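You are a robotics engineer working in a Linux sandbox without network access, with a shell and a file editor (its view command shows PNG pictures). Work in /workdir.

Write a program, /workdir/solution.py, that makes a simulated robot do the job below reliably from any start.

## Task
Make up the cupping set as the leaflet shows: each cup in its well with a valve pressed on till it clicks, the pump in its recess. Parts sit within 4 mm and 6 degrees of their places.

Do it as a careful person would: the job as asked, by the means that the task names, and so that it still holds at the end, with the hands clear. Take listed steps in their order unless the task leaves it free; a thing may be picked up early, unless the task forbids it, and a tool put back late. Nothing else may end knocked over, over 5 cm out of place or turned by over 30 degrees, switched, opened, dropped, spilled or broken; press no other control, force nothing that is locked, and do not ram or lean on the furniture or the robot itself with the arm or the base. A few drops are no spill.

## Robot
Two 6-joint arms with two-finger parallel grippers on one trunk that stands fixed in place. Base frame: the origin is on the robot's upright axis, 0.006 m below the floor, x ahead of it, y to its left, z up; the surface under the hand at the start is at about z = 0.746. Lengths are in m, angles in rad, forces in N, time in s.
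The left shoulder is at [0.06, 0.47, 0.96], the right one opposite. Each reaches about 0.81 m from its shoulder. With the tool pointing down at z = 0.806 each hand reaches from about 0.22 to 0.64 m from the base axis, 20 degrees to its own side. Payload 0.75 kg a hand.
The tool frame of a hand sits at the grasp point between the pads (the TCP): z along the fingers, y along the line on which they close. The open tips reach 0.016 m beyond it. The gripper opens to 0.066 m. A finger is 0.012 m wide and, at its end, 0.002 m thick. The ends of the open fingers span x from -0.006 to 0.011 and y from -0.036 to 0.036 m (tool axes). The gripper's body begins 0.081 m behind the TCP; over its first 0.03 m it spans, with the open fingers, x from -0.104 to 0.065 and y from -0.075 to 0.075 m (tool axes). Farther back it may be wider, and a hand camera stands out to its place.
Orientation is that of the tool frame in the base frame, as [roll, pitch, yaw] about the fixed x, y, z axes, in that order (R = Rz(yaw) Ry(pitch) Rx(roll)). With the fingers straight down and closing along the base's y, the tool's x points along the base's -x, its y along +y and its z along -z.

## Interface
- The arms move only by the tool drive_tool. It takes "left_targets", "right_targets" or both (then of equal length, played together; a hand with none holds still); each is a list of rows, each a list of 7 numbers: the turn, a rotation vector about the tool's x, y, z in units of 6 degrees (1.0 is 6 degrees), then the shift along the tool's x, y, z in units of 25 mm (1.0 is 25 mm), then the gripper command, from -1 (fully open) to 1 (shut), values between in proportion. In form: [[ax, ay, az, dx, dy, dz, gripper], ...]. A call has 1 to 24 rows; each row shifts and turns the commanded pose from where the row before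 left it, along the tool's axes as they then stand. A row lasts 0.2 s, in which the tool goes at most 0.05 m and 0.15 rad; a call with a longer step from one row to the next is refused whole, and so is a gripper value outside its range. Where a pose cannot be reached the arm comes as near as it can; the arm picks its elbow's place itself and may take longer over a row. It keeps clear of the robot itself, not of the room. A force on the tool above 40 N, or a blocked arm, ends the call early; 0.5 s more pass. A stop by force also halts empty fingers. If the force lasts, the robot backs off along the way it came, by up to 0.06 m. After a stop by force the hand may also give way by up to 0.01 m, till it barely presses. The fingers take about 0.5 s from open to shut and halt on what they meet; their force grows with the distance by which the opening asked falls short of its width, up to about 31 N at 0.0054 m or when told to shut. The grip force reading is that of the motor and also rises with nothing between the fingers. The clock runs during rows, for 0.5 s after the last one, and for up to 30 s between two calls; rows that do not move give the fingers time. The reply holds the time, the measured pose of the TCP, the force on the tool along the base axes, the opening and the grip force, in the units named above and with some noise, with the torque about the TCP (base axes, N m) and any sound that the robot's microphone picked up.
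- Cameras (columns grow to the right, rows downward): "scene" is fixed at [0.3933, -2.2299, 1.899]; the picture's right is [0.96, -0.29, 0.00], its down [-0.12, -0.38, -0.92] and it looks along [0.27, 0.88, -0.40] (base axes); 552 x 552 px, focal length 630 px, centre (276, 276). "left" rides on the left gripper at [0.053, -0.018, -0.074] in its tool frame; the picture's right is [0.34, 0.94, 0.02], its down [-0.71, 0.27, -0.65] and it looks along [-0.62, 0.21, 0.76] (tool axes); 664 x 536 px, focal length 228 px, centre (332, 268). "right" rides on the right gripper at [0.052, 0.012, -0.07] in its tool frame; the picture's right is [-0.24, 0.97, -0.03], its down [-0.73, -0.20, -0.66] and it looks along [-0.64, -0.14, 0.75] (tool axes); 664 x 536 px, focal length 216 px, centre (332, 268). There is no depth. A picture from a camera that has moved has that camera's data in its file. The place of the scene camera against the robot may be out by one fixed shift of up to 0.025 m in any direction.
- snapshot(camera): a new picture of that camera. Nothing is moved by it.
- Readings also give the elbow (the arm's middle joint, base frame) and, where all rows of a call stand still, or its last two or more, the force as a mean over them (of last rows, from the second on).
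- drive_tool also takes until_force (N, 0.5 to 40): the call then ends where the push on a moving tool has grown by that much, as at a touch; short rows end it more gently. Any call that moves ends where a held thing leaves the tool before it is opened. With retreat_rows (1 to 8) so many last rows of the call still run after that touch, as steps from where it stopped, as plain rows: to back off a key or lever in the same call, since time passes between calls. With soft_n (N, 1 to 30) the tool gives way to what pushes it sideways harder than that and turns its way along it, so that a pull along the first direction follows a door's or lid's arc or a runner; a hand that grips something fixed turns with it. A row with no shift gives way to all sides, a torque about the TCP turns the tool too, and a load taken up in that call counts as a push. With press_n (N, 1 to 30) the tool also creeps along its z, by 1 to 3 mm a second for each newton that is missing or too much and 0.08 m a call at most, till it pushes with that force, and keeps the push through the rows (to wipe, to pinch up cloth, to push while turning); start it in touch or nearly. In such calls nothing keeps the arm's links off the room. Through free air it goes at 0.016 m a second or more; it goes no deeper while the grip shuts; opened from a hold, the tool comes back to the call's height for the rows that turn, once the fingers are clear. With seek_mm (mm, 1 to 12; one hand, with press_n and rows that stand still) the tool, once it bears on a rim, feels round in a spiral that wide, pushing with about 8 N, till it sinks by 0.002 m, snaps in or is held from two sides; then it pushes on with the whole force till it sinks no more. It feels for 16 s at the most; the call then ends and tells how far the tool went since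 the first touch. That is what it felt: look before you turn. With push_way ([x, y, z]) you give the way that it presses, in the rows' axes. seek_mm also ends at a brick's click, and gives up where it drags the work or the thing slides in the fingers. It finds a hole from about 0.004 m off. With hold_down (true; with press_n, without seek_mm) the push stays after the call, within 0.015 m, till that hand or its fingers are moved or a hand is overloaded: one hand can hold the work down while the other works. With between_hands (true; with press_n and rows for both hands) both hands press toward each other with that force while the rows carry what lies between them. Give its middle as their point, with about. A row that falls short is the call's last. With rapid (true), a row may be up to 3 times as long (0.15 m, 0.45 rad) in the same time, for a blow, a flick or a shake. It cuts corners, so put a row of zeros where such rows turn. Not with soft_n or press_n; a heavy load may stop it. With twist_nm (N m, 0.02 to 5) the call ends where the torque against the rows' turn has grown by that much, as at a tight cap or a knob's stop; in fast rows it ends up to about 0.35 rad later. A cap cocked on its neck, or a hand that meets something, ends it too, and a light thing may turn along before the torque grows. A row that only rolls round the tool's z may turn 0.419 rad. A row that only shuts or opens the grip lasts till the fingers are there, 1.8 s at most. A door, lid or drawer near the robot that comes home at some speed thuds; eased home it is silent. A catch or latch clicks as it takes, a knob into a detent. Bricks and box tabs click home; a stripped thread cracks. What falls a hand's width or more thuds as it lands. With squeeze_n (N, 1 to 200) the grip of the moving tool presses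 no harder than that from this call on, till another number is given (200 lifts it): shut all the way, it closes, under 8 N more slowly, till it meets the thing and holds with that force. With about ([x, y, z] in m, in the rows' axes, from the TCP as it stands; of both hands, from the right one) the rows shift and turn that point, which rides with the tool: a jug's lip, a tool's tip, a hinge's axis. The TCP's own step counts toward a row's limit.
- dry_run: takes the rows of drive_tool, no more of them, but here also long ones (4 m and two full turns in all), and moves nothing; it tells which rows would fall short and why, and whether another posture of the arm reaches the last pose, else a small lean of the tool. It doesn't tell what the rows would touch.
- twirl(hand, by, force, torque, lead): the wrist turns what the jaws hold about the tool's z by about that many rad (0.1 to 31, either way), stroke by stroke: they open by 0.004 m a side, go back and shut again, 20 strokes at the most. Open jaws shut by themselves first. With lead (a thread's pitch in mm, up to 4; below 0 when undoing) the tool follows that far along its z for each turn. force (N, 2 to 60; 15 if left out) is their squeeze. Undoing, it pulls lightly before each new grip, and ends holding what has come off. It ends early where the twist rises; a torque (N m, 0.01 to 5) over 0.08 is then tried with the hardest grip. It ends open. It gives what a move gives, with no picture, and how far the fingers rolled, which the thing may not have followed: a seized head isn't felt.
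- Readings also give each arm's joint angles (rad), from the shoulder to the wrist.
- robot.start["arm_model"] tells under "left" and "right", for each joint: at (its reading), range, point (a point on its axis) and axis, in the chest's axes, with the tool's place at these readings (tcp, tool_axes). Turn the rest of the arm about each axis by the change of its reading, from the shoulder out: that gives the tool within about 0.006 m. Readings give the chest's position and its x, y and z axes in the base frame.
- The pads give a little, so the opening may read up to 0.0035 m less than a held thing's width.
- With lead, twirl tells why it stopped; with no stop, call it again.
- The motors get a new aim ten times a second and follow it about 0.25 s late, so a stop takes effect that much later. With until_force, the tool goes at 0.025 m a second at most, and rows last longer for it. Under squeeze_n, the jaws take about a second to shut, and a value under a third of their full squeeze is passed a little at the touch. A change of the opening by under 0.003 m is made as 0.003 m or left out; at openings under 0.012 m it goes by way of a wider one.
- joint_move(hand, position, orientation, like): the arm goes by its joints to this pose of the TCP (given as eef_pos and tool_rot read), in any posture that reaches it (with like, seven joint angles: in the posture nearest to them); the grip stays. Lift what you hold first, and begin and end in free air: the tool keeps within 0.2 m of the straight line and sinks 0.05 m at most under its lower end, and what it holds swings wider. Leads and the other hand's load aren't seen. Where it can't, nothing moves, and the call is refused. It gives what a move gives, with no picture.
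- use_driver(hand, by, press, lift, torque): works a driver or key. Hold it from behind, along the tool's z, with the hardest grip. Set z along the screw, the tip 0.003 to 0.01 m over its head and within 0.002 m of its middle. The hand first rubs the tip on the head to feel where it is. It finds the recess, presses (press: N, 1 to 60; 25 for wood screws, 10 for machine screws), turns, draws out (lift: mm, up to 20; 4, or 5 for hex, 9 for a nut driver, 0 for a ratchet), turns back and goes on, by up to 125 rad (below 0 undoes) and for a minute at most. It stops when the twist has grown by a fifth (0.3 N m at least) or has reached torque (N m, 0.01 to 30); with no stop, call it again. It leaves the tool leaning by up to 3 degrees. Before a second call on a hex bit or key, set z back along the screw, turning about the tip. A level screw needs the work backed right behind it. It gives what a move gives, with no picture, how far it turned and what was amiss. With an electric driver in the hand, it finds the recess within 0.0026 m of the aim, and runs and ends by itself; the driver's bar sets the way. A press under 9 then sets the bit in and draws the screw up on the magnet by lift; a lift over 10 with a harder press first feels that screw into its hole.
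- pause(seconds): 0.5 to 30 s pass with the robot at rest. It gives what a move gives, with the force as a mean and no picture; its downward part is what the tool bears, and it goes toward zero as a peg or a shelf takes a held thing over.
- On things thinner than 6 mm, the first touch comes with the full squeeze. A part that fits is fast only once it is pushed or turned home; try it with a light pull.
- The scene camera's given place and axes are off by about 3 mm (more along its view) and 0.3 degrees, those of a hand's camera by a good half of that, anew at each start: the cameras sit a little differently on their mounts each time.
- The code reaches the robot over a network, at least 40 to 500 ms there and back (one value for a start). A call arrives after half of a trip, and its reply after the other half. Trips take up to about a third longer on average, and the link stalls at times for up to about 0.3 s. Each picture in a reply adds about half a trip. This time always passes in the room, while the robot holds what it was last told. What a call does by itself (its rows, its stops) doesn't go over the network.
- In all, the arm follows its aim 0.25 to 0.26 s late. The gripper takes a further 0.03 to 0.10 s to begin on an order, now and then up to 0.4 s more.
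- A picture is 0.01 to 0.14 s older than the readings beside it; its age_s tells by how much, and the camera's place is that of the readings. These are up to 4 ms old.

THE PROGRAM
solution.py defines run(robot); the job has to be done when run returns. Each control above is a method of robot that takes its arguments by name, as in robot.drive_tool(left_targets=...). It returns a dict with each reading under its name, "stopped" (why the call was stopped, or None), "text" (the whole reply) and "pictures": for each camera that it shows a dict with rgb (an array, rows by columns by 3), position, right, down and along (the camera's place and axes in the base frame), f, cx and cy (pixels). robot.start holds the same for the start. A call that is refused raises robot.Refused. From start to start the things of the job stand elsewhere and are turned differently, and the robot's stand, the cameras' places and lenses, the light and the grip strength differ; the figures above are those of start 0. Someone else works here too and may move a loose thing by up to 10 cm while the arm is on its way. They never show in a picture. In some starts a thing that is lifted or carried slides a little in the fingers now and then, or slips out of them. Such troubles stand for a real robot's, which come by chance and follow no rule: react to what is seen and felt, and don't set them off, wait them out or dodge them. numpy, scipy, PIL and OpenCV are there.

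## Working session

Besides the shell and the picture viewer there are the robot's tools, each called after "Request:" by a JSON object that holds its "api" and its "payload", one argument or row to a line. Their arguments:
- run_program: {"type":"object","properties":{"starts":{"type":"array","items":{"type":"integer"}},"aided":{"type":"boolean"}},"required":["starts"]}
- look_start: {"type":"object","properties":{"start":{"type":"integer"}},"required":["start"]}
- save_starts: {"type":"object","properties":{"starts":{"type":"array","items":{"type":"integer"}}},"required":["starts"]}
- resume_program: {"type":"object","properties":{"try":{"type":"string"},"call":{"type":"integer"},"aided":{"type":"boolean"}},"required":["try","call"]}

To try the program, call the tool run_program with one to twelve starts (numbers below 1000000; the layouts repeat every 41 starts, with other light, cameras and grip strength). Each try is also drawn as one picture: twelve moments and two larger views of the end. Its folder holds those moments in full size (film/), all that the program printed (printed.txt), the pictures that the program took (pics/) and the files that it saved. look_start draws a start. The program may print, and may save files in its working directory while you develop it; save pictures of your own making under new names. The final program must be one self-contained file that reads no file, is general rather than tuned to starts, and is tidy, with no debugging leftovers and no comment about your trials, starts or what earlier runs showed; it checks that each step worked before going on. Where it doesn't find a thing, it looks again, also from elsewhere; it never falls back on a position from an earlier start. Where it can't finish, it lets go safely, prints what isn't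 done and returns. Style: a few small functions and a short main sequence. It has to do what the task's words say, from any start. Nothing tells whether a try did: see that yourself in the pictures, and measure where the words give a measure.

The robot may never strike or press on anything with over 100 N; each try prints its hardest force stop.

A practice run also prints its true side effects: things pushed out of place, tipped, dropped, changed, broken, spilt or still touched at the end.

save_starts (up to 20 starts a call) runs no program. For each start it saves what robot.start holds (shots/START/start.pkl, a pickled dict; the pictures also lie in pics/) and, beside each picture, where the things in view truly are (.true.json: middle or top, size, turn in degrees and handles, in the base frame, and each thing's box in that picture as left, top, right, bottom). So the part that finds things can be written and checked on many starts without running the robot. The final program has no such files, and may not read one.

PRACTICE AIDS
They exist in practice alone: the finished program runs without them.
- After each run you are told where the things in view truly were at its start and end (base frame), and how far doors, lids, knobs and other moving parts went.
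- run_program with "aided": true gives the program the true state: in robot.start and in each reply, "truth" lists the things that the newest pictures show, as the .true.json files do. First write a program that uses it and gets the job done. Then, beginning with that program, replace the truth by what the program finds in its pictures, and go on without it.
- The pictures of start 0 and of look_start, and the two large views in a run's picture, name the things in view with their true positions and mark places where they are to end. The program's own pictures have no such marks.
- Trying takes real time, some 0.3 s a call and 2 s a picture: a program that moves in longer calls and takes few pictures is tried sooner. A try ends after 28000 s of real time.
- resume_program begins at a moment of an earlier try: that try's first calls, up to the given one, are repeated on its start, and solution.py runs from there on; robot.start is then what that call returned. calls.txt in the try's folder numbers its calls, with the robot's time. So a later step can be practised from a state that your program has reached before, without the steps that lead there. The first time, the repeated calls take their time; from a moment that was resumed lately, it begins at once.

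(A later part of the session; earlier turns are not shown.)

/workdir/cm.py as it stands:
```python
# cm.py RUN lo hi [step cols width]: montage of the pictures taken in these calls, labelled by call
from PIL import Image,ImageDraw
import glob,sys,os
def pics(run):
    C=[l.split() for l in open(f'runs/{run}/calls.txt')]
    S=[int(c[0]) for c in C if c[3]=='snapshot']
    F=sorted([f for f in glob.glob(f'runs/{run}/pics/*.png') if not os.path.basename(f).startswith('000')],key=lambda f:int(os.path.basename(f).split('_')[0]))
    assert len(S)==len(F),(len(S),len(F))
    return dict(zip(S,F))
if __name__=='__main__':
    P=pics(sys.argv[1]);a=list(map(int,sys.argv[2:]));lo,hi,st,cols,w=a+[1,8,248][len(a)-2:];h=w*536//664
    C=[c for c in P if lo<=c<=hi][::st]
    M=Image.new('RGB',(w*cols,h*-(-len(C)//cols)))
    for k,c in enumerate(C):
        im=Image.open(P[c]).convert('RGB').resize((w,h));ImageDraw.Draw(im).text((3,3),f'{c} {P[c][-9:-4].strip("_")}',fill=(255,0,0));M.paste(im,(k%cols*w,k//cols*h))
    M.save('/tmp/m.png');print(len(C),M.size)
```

View /tmp/m.png

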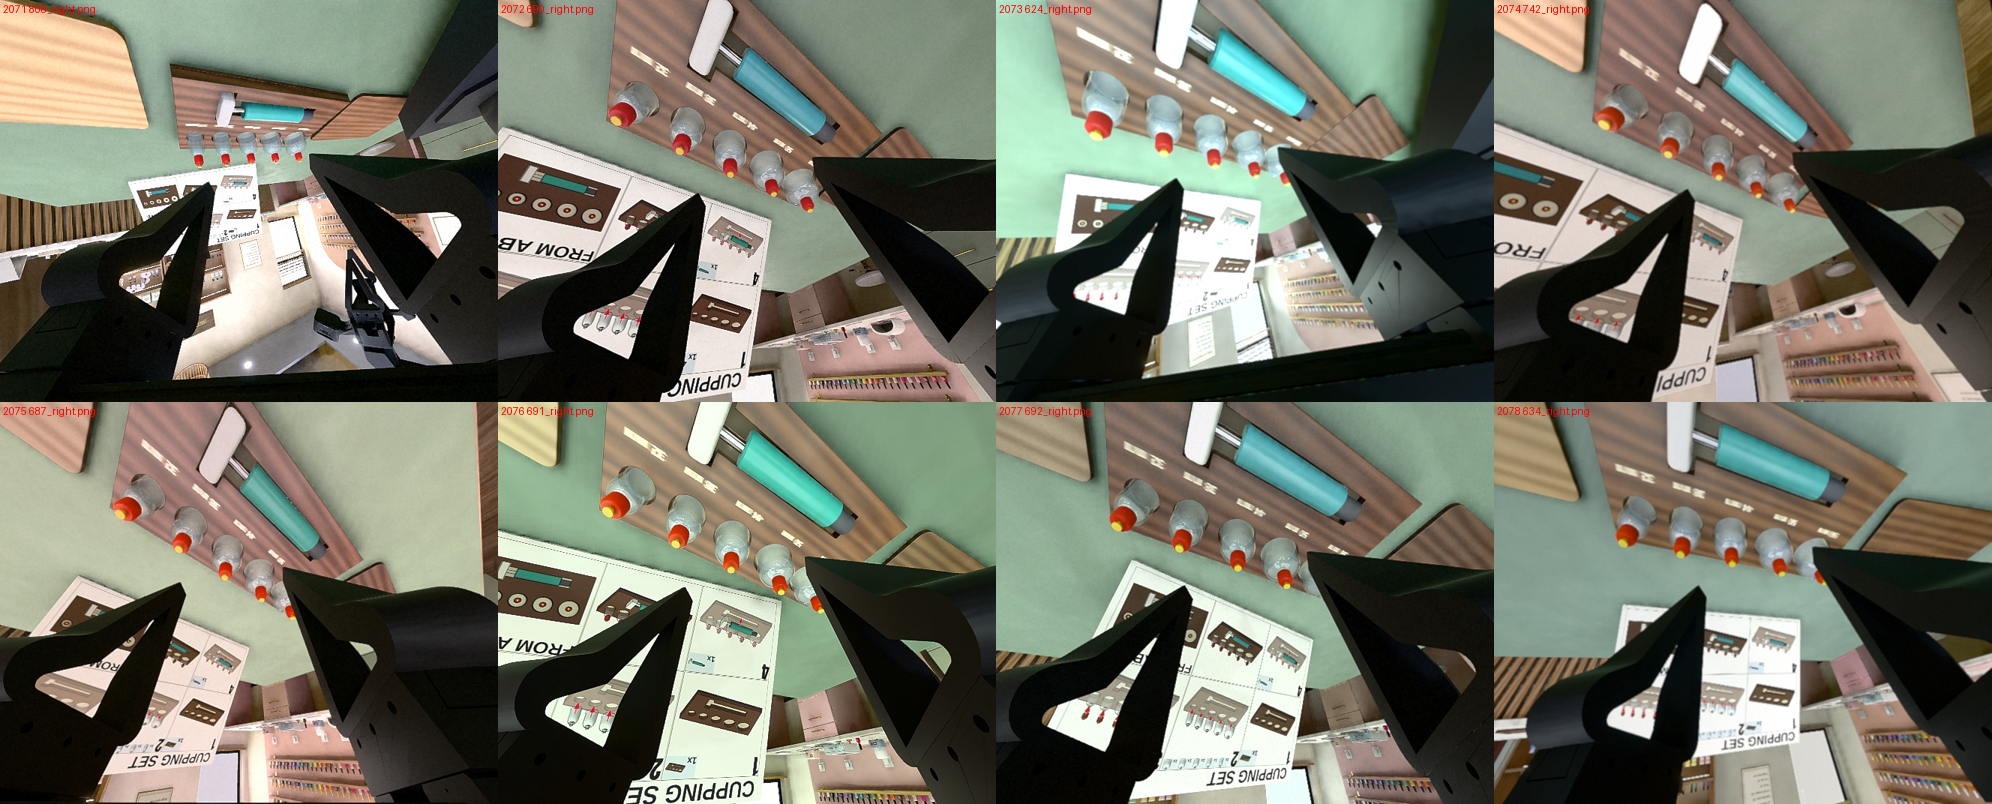

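```bash
cd /workdir && sed -n '605,637p' runs/056_start2077/calls.txt | awk '{printf "%s:%s ", $1,substr($4,1,5)}'; echo; python3 cm.py 056_start2077 600 637 1 5 398; cp /tmp/m.png /tmp/m1.png; python3 cm.py 056_start2071 310 422 2 6 332; cp /tmp/m.png /tmp/m2.png
```

```text
605:drive 606:drive 607:snaps 608:snaps 609:drive 610:drive 611:drive 612:drive 613:drive 614:drive 615:drive 616:drive 617:drive 618:snaps 619:snaps 620:joint 621:drive 622:drive 623:joint 624:drive 625:drive 626:drive 627:snaps 628:drive 629:drive 630:snaps 631:drive 632:drive 633:snaps 634:drive 635:drive 636:snaps 637:drive 
11 (1990, 963)
17 (1992, 804)
```

View /tmp/m1.png

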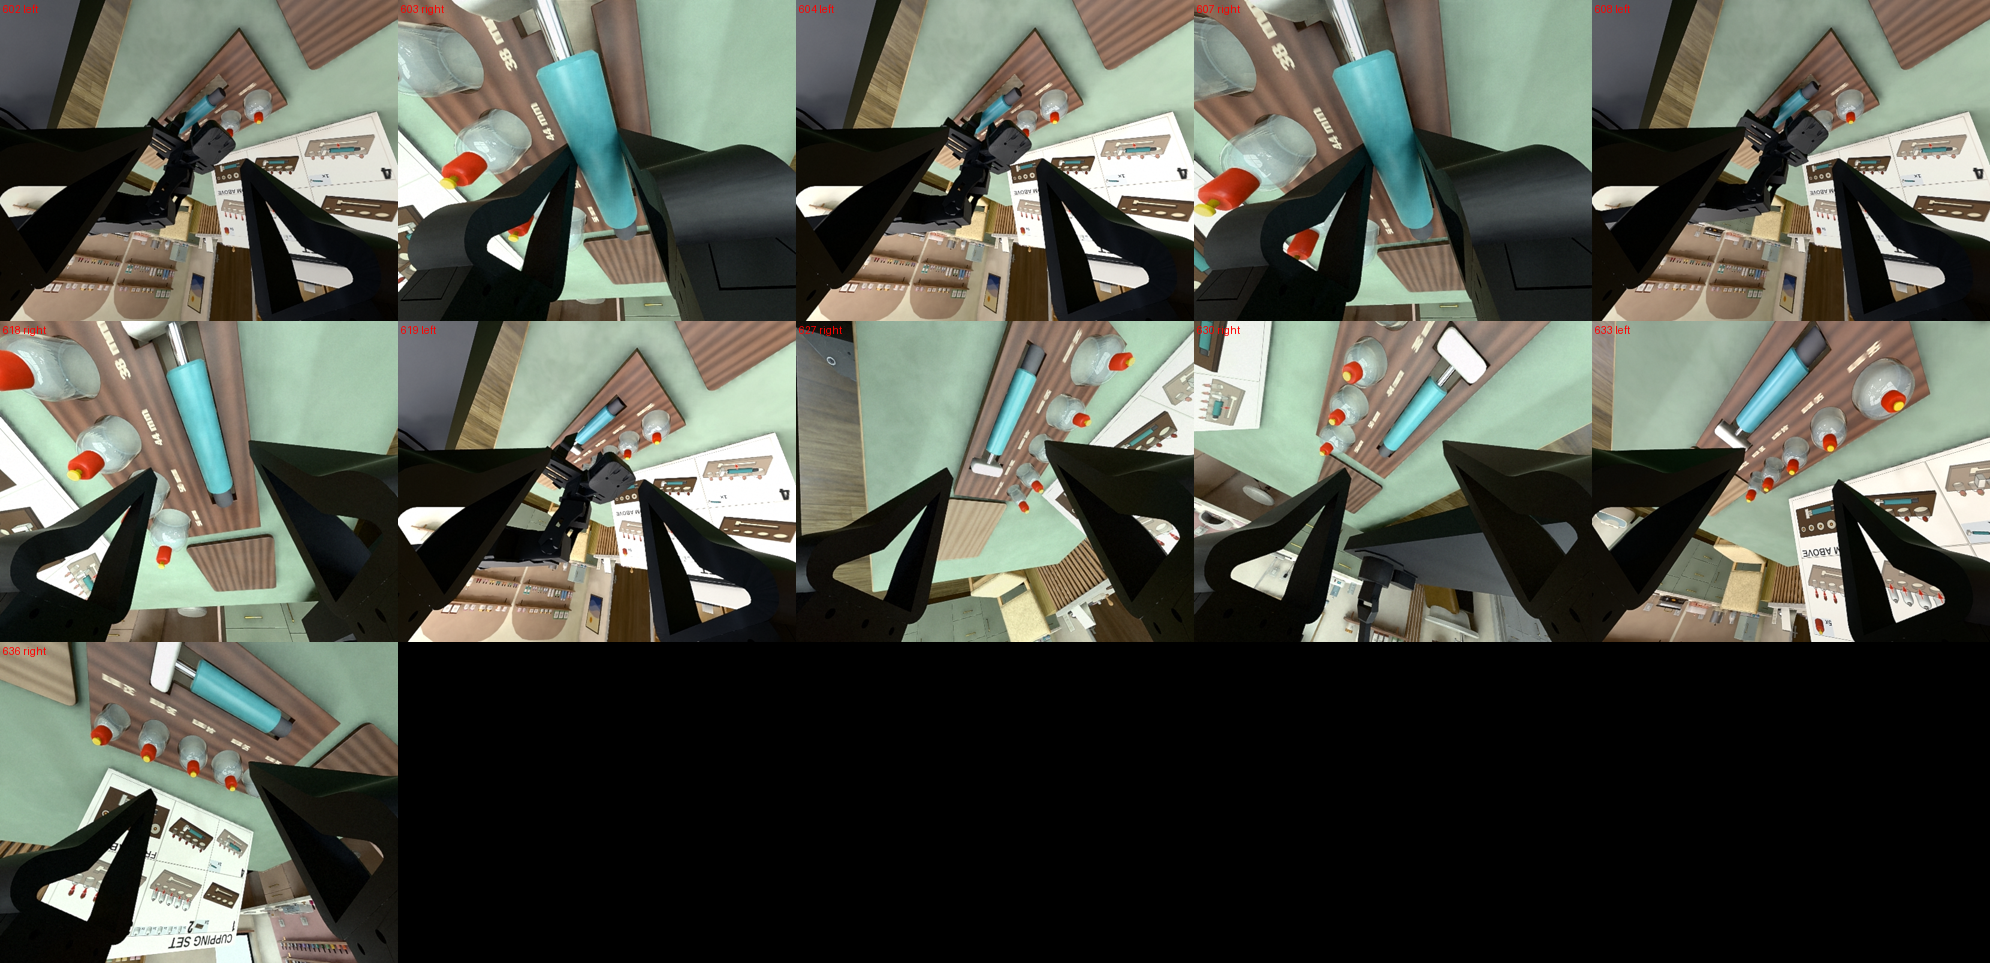

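View /tmp/m2.png

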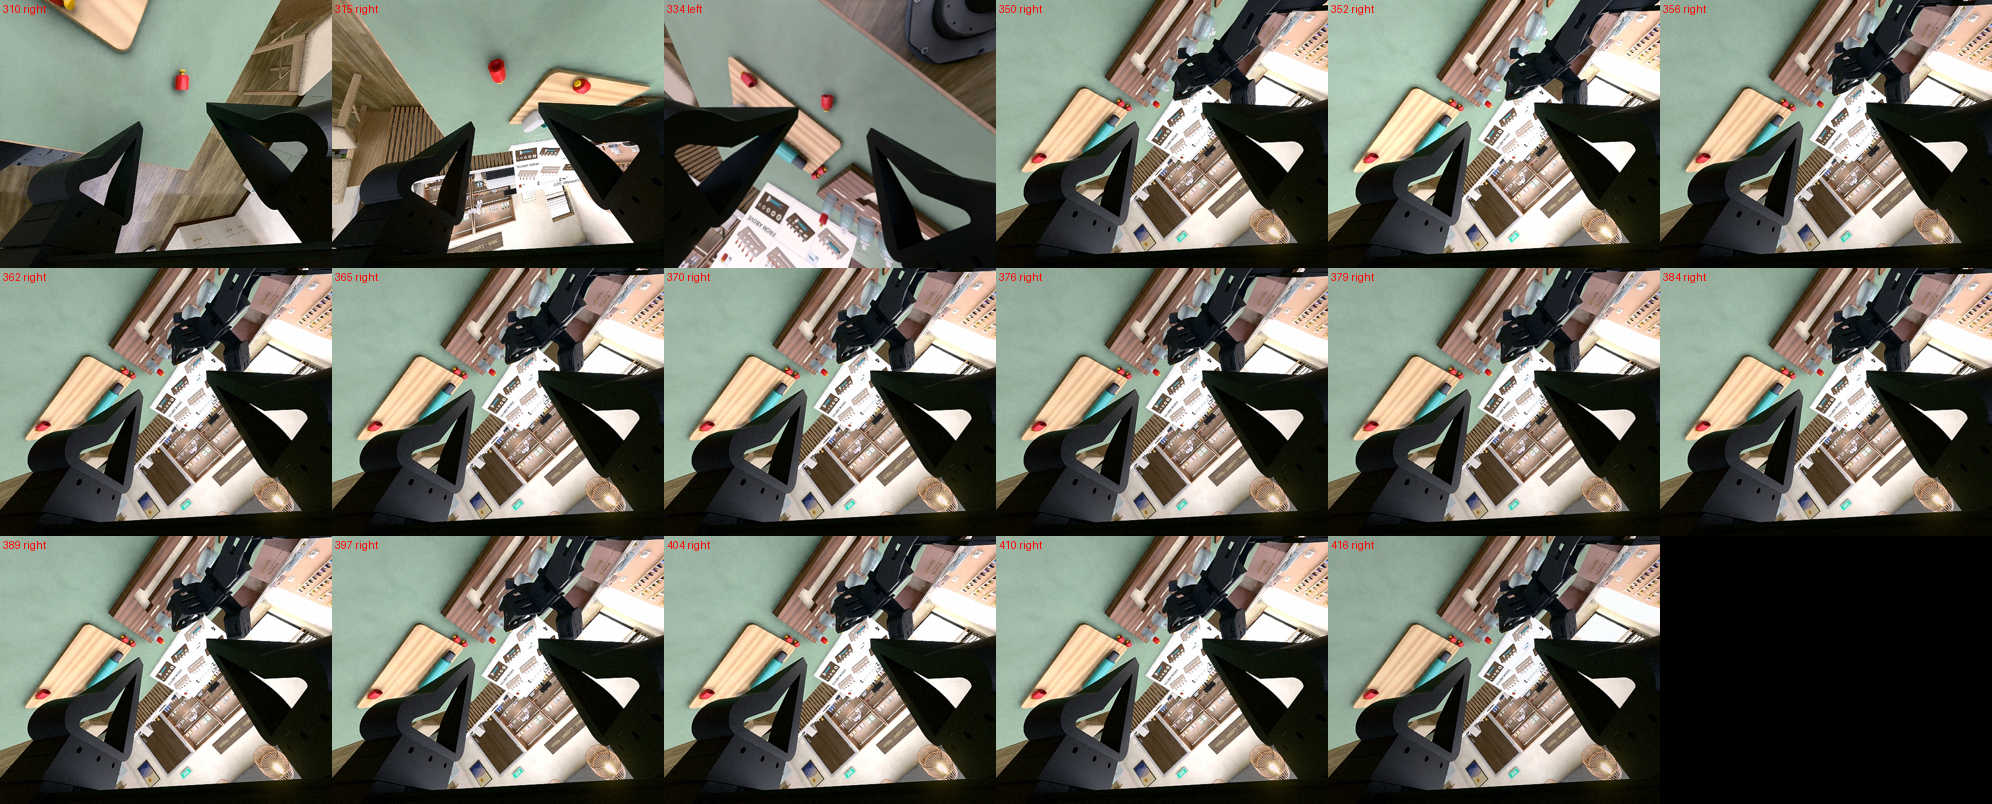

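```bash
cd /workdir && cmp solution.py final055.py && cmp solution.py runs/056_start2078/solution.py && python3 -m py_compile solution.py && echo identical-and-compiles; grep -nE "dbg|keep\(|open\(|pickle|truth|\.load|imread|imwrite|sleep|trial|start [0-9]" solution.py; grep -nE "^(import|from) |print\(" solution.py; head -20 solution.py; cat runs/05[56]_start*/printed.txt | sort | uniq -c
```

```text
identical-and-compiles
7:import collections
8:import contextlib
9:import itertools
10:import operator
12:import cv2
13:import numpy as np
14:from scipy import ndimage
15:from scipy.sparse.csgraph import dijkstra
16:from scipy.spatial import ConvexHull, KDTree
17:from scipy.spatial.transform import Rotation
1560:        print(f'Setback: {setback}.')
1623:    print('Not in place: ' + ', '.join(undone) + '.' if undone else 'The set is made up.')
"""Make up the cupping set: the cups into their wells, a valve pressed onto each, the pump into its recess.

Both hand cameras first look at the holder from several sides, which locates it and calibrates the arms' joints.
The parts are found by fitting their outlines to the pictures. Each is then carried to its place, by way of a
free spot where one grip cannot do it, and is measured again in the fingers and once it has been let go.
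"""
import collections
import contextlib
import itertools
import operator

import cv2
import numpy as np
from scipy import ndimage
from scipy.sparse.csgraph import dijkstra
from scipy.spatial import ConvexHull, KDTree
from scipy.spatial.transform import Rotation

UP = np.array([0., 0., 1.])
inverse = np.linalg.inv
      1 Setback: the broad cup is not where it was expected.
      1 Setback: the large cup is not where it was expected.
      2 Setback: the pump is not in place.
      3 Setback: the small cup is not where it was expected.
      5 Setback: the valve is not where it was expected.
      1 Setback: the valve on the small cup does not go in.
      2 Setback: there is no way to grip the pump.
     16 The set is made up.
```

View /workdir/runs/056_start2071/film.png

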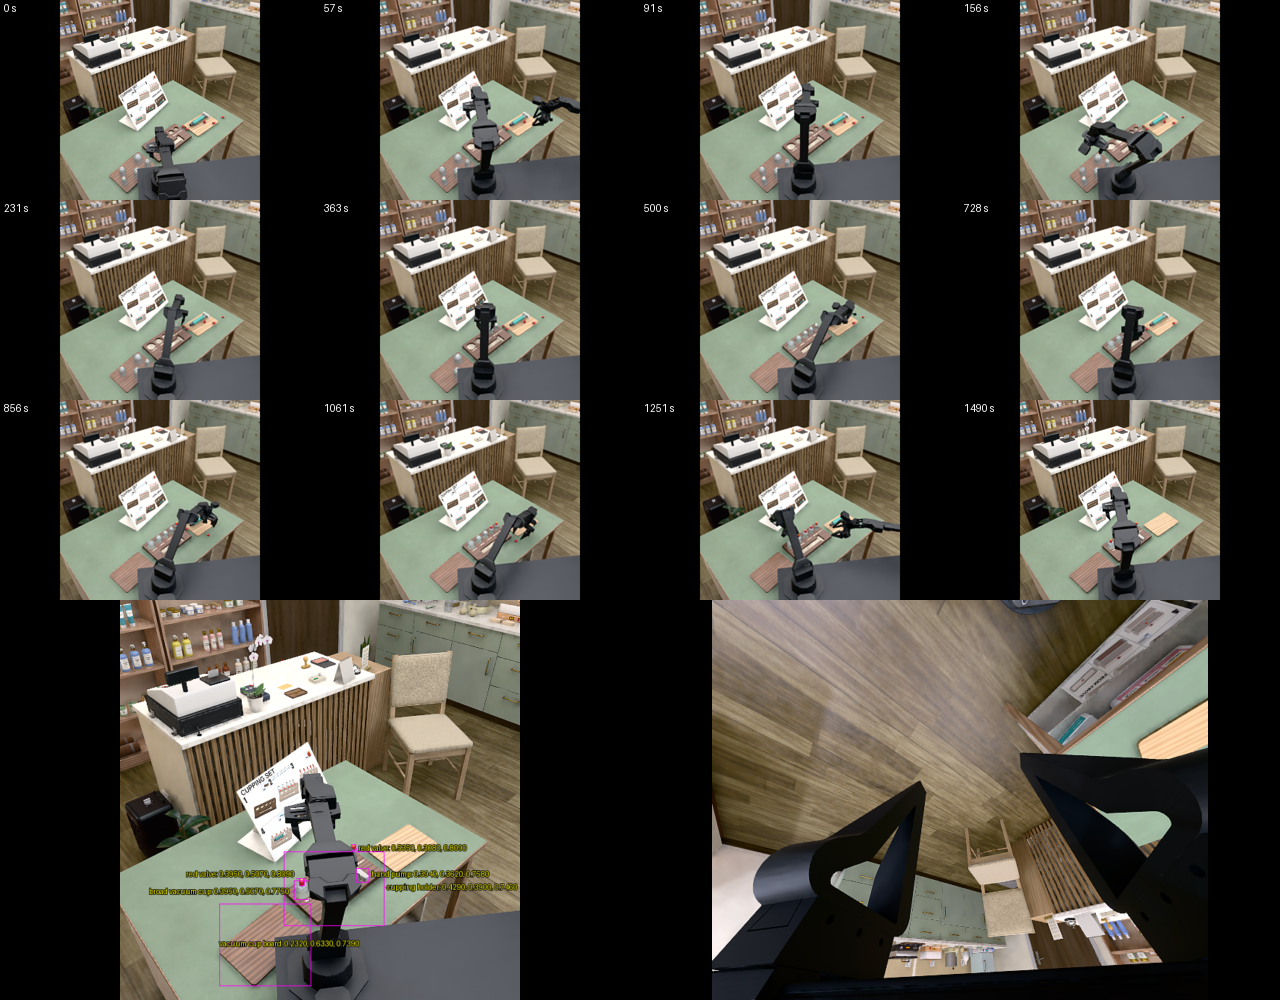

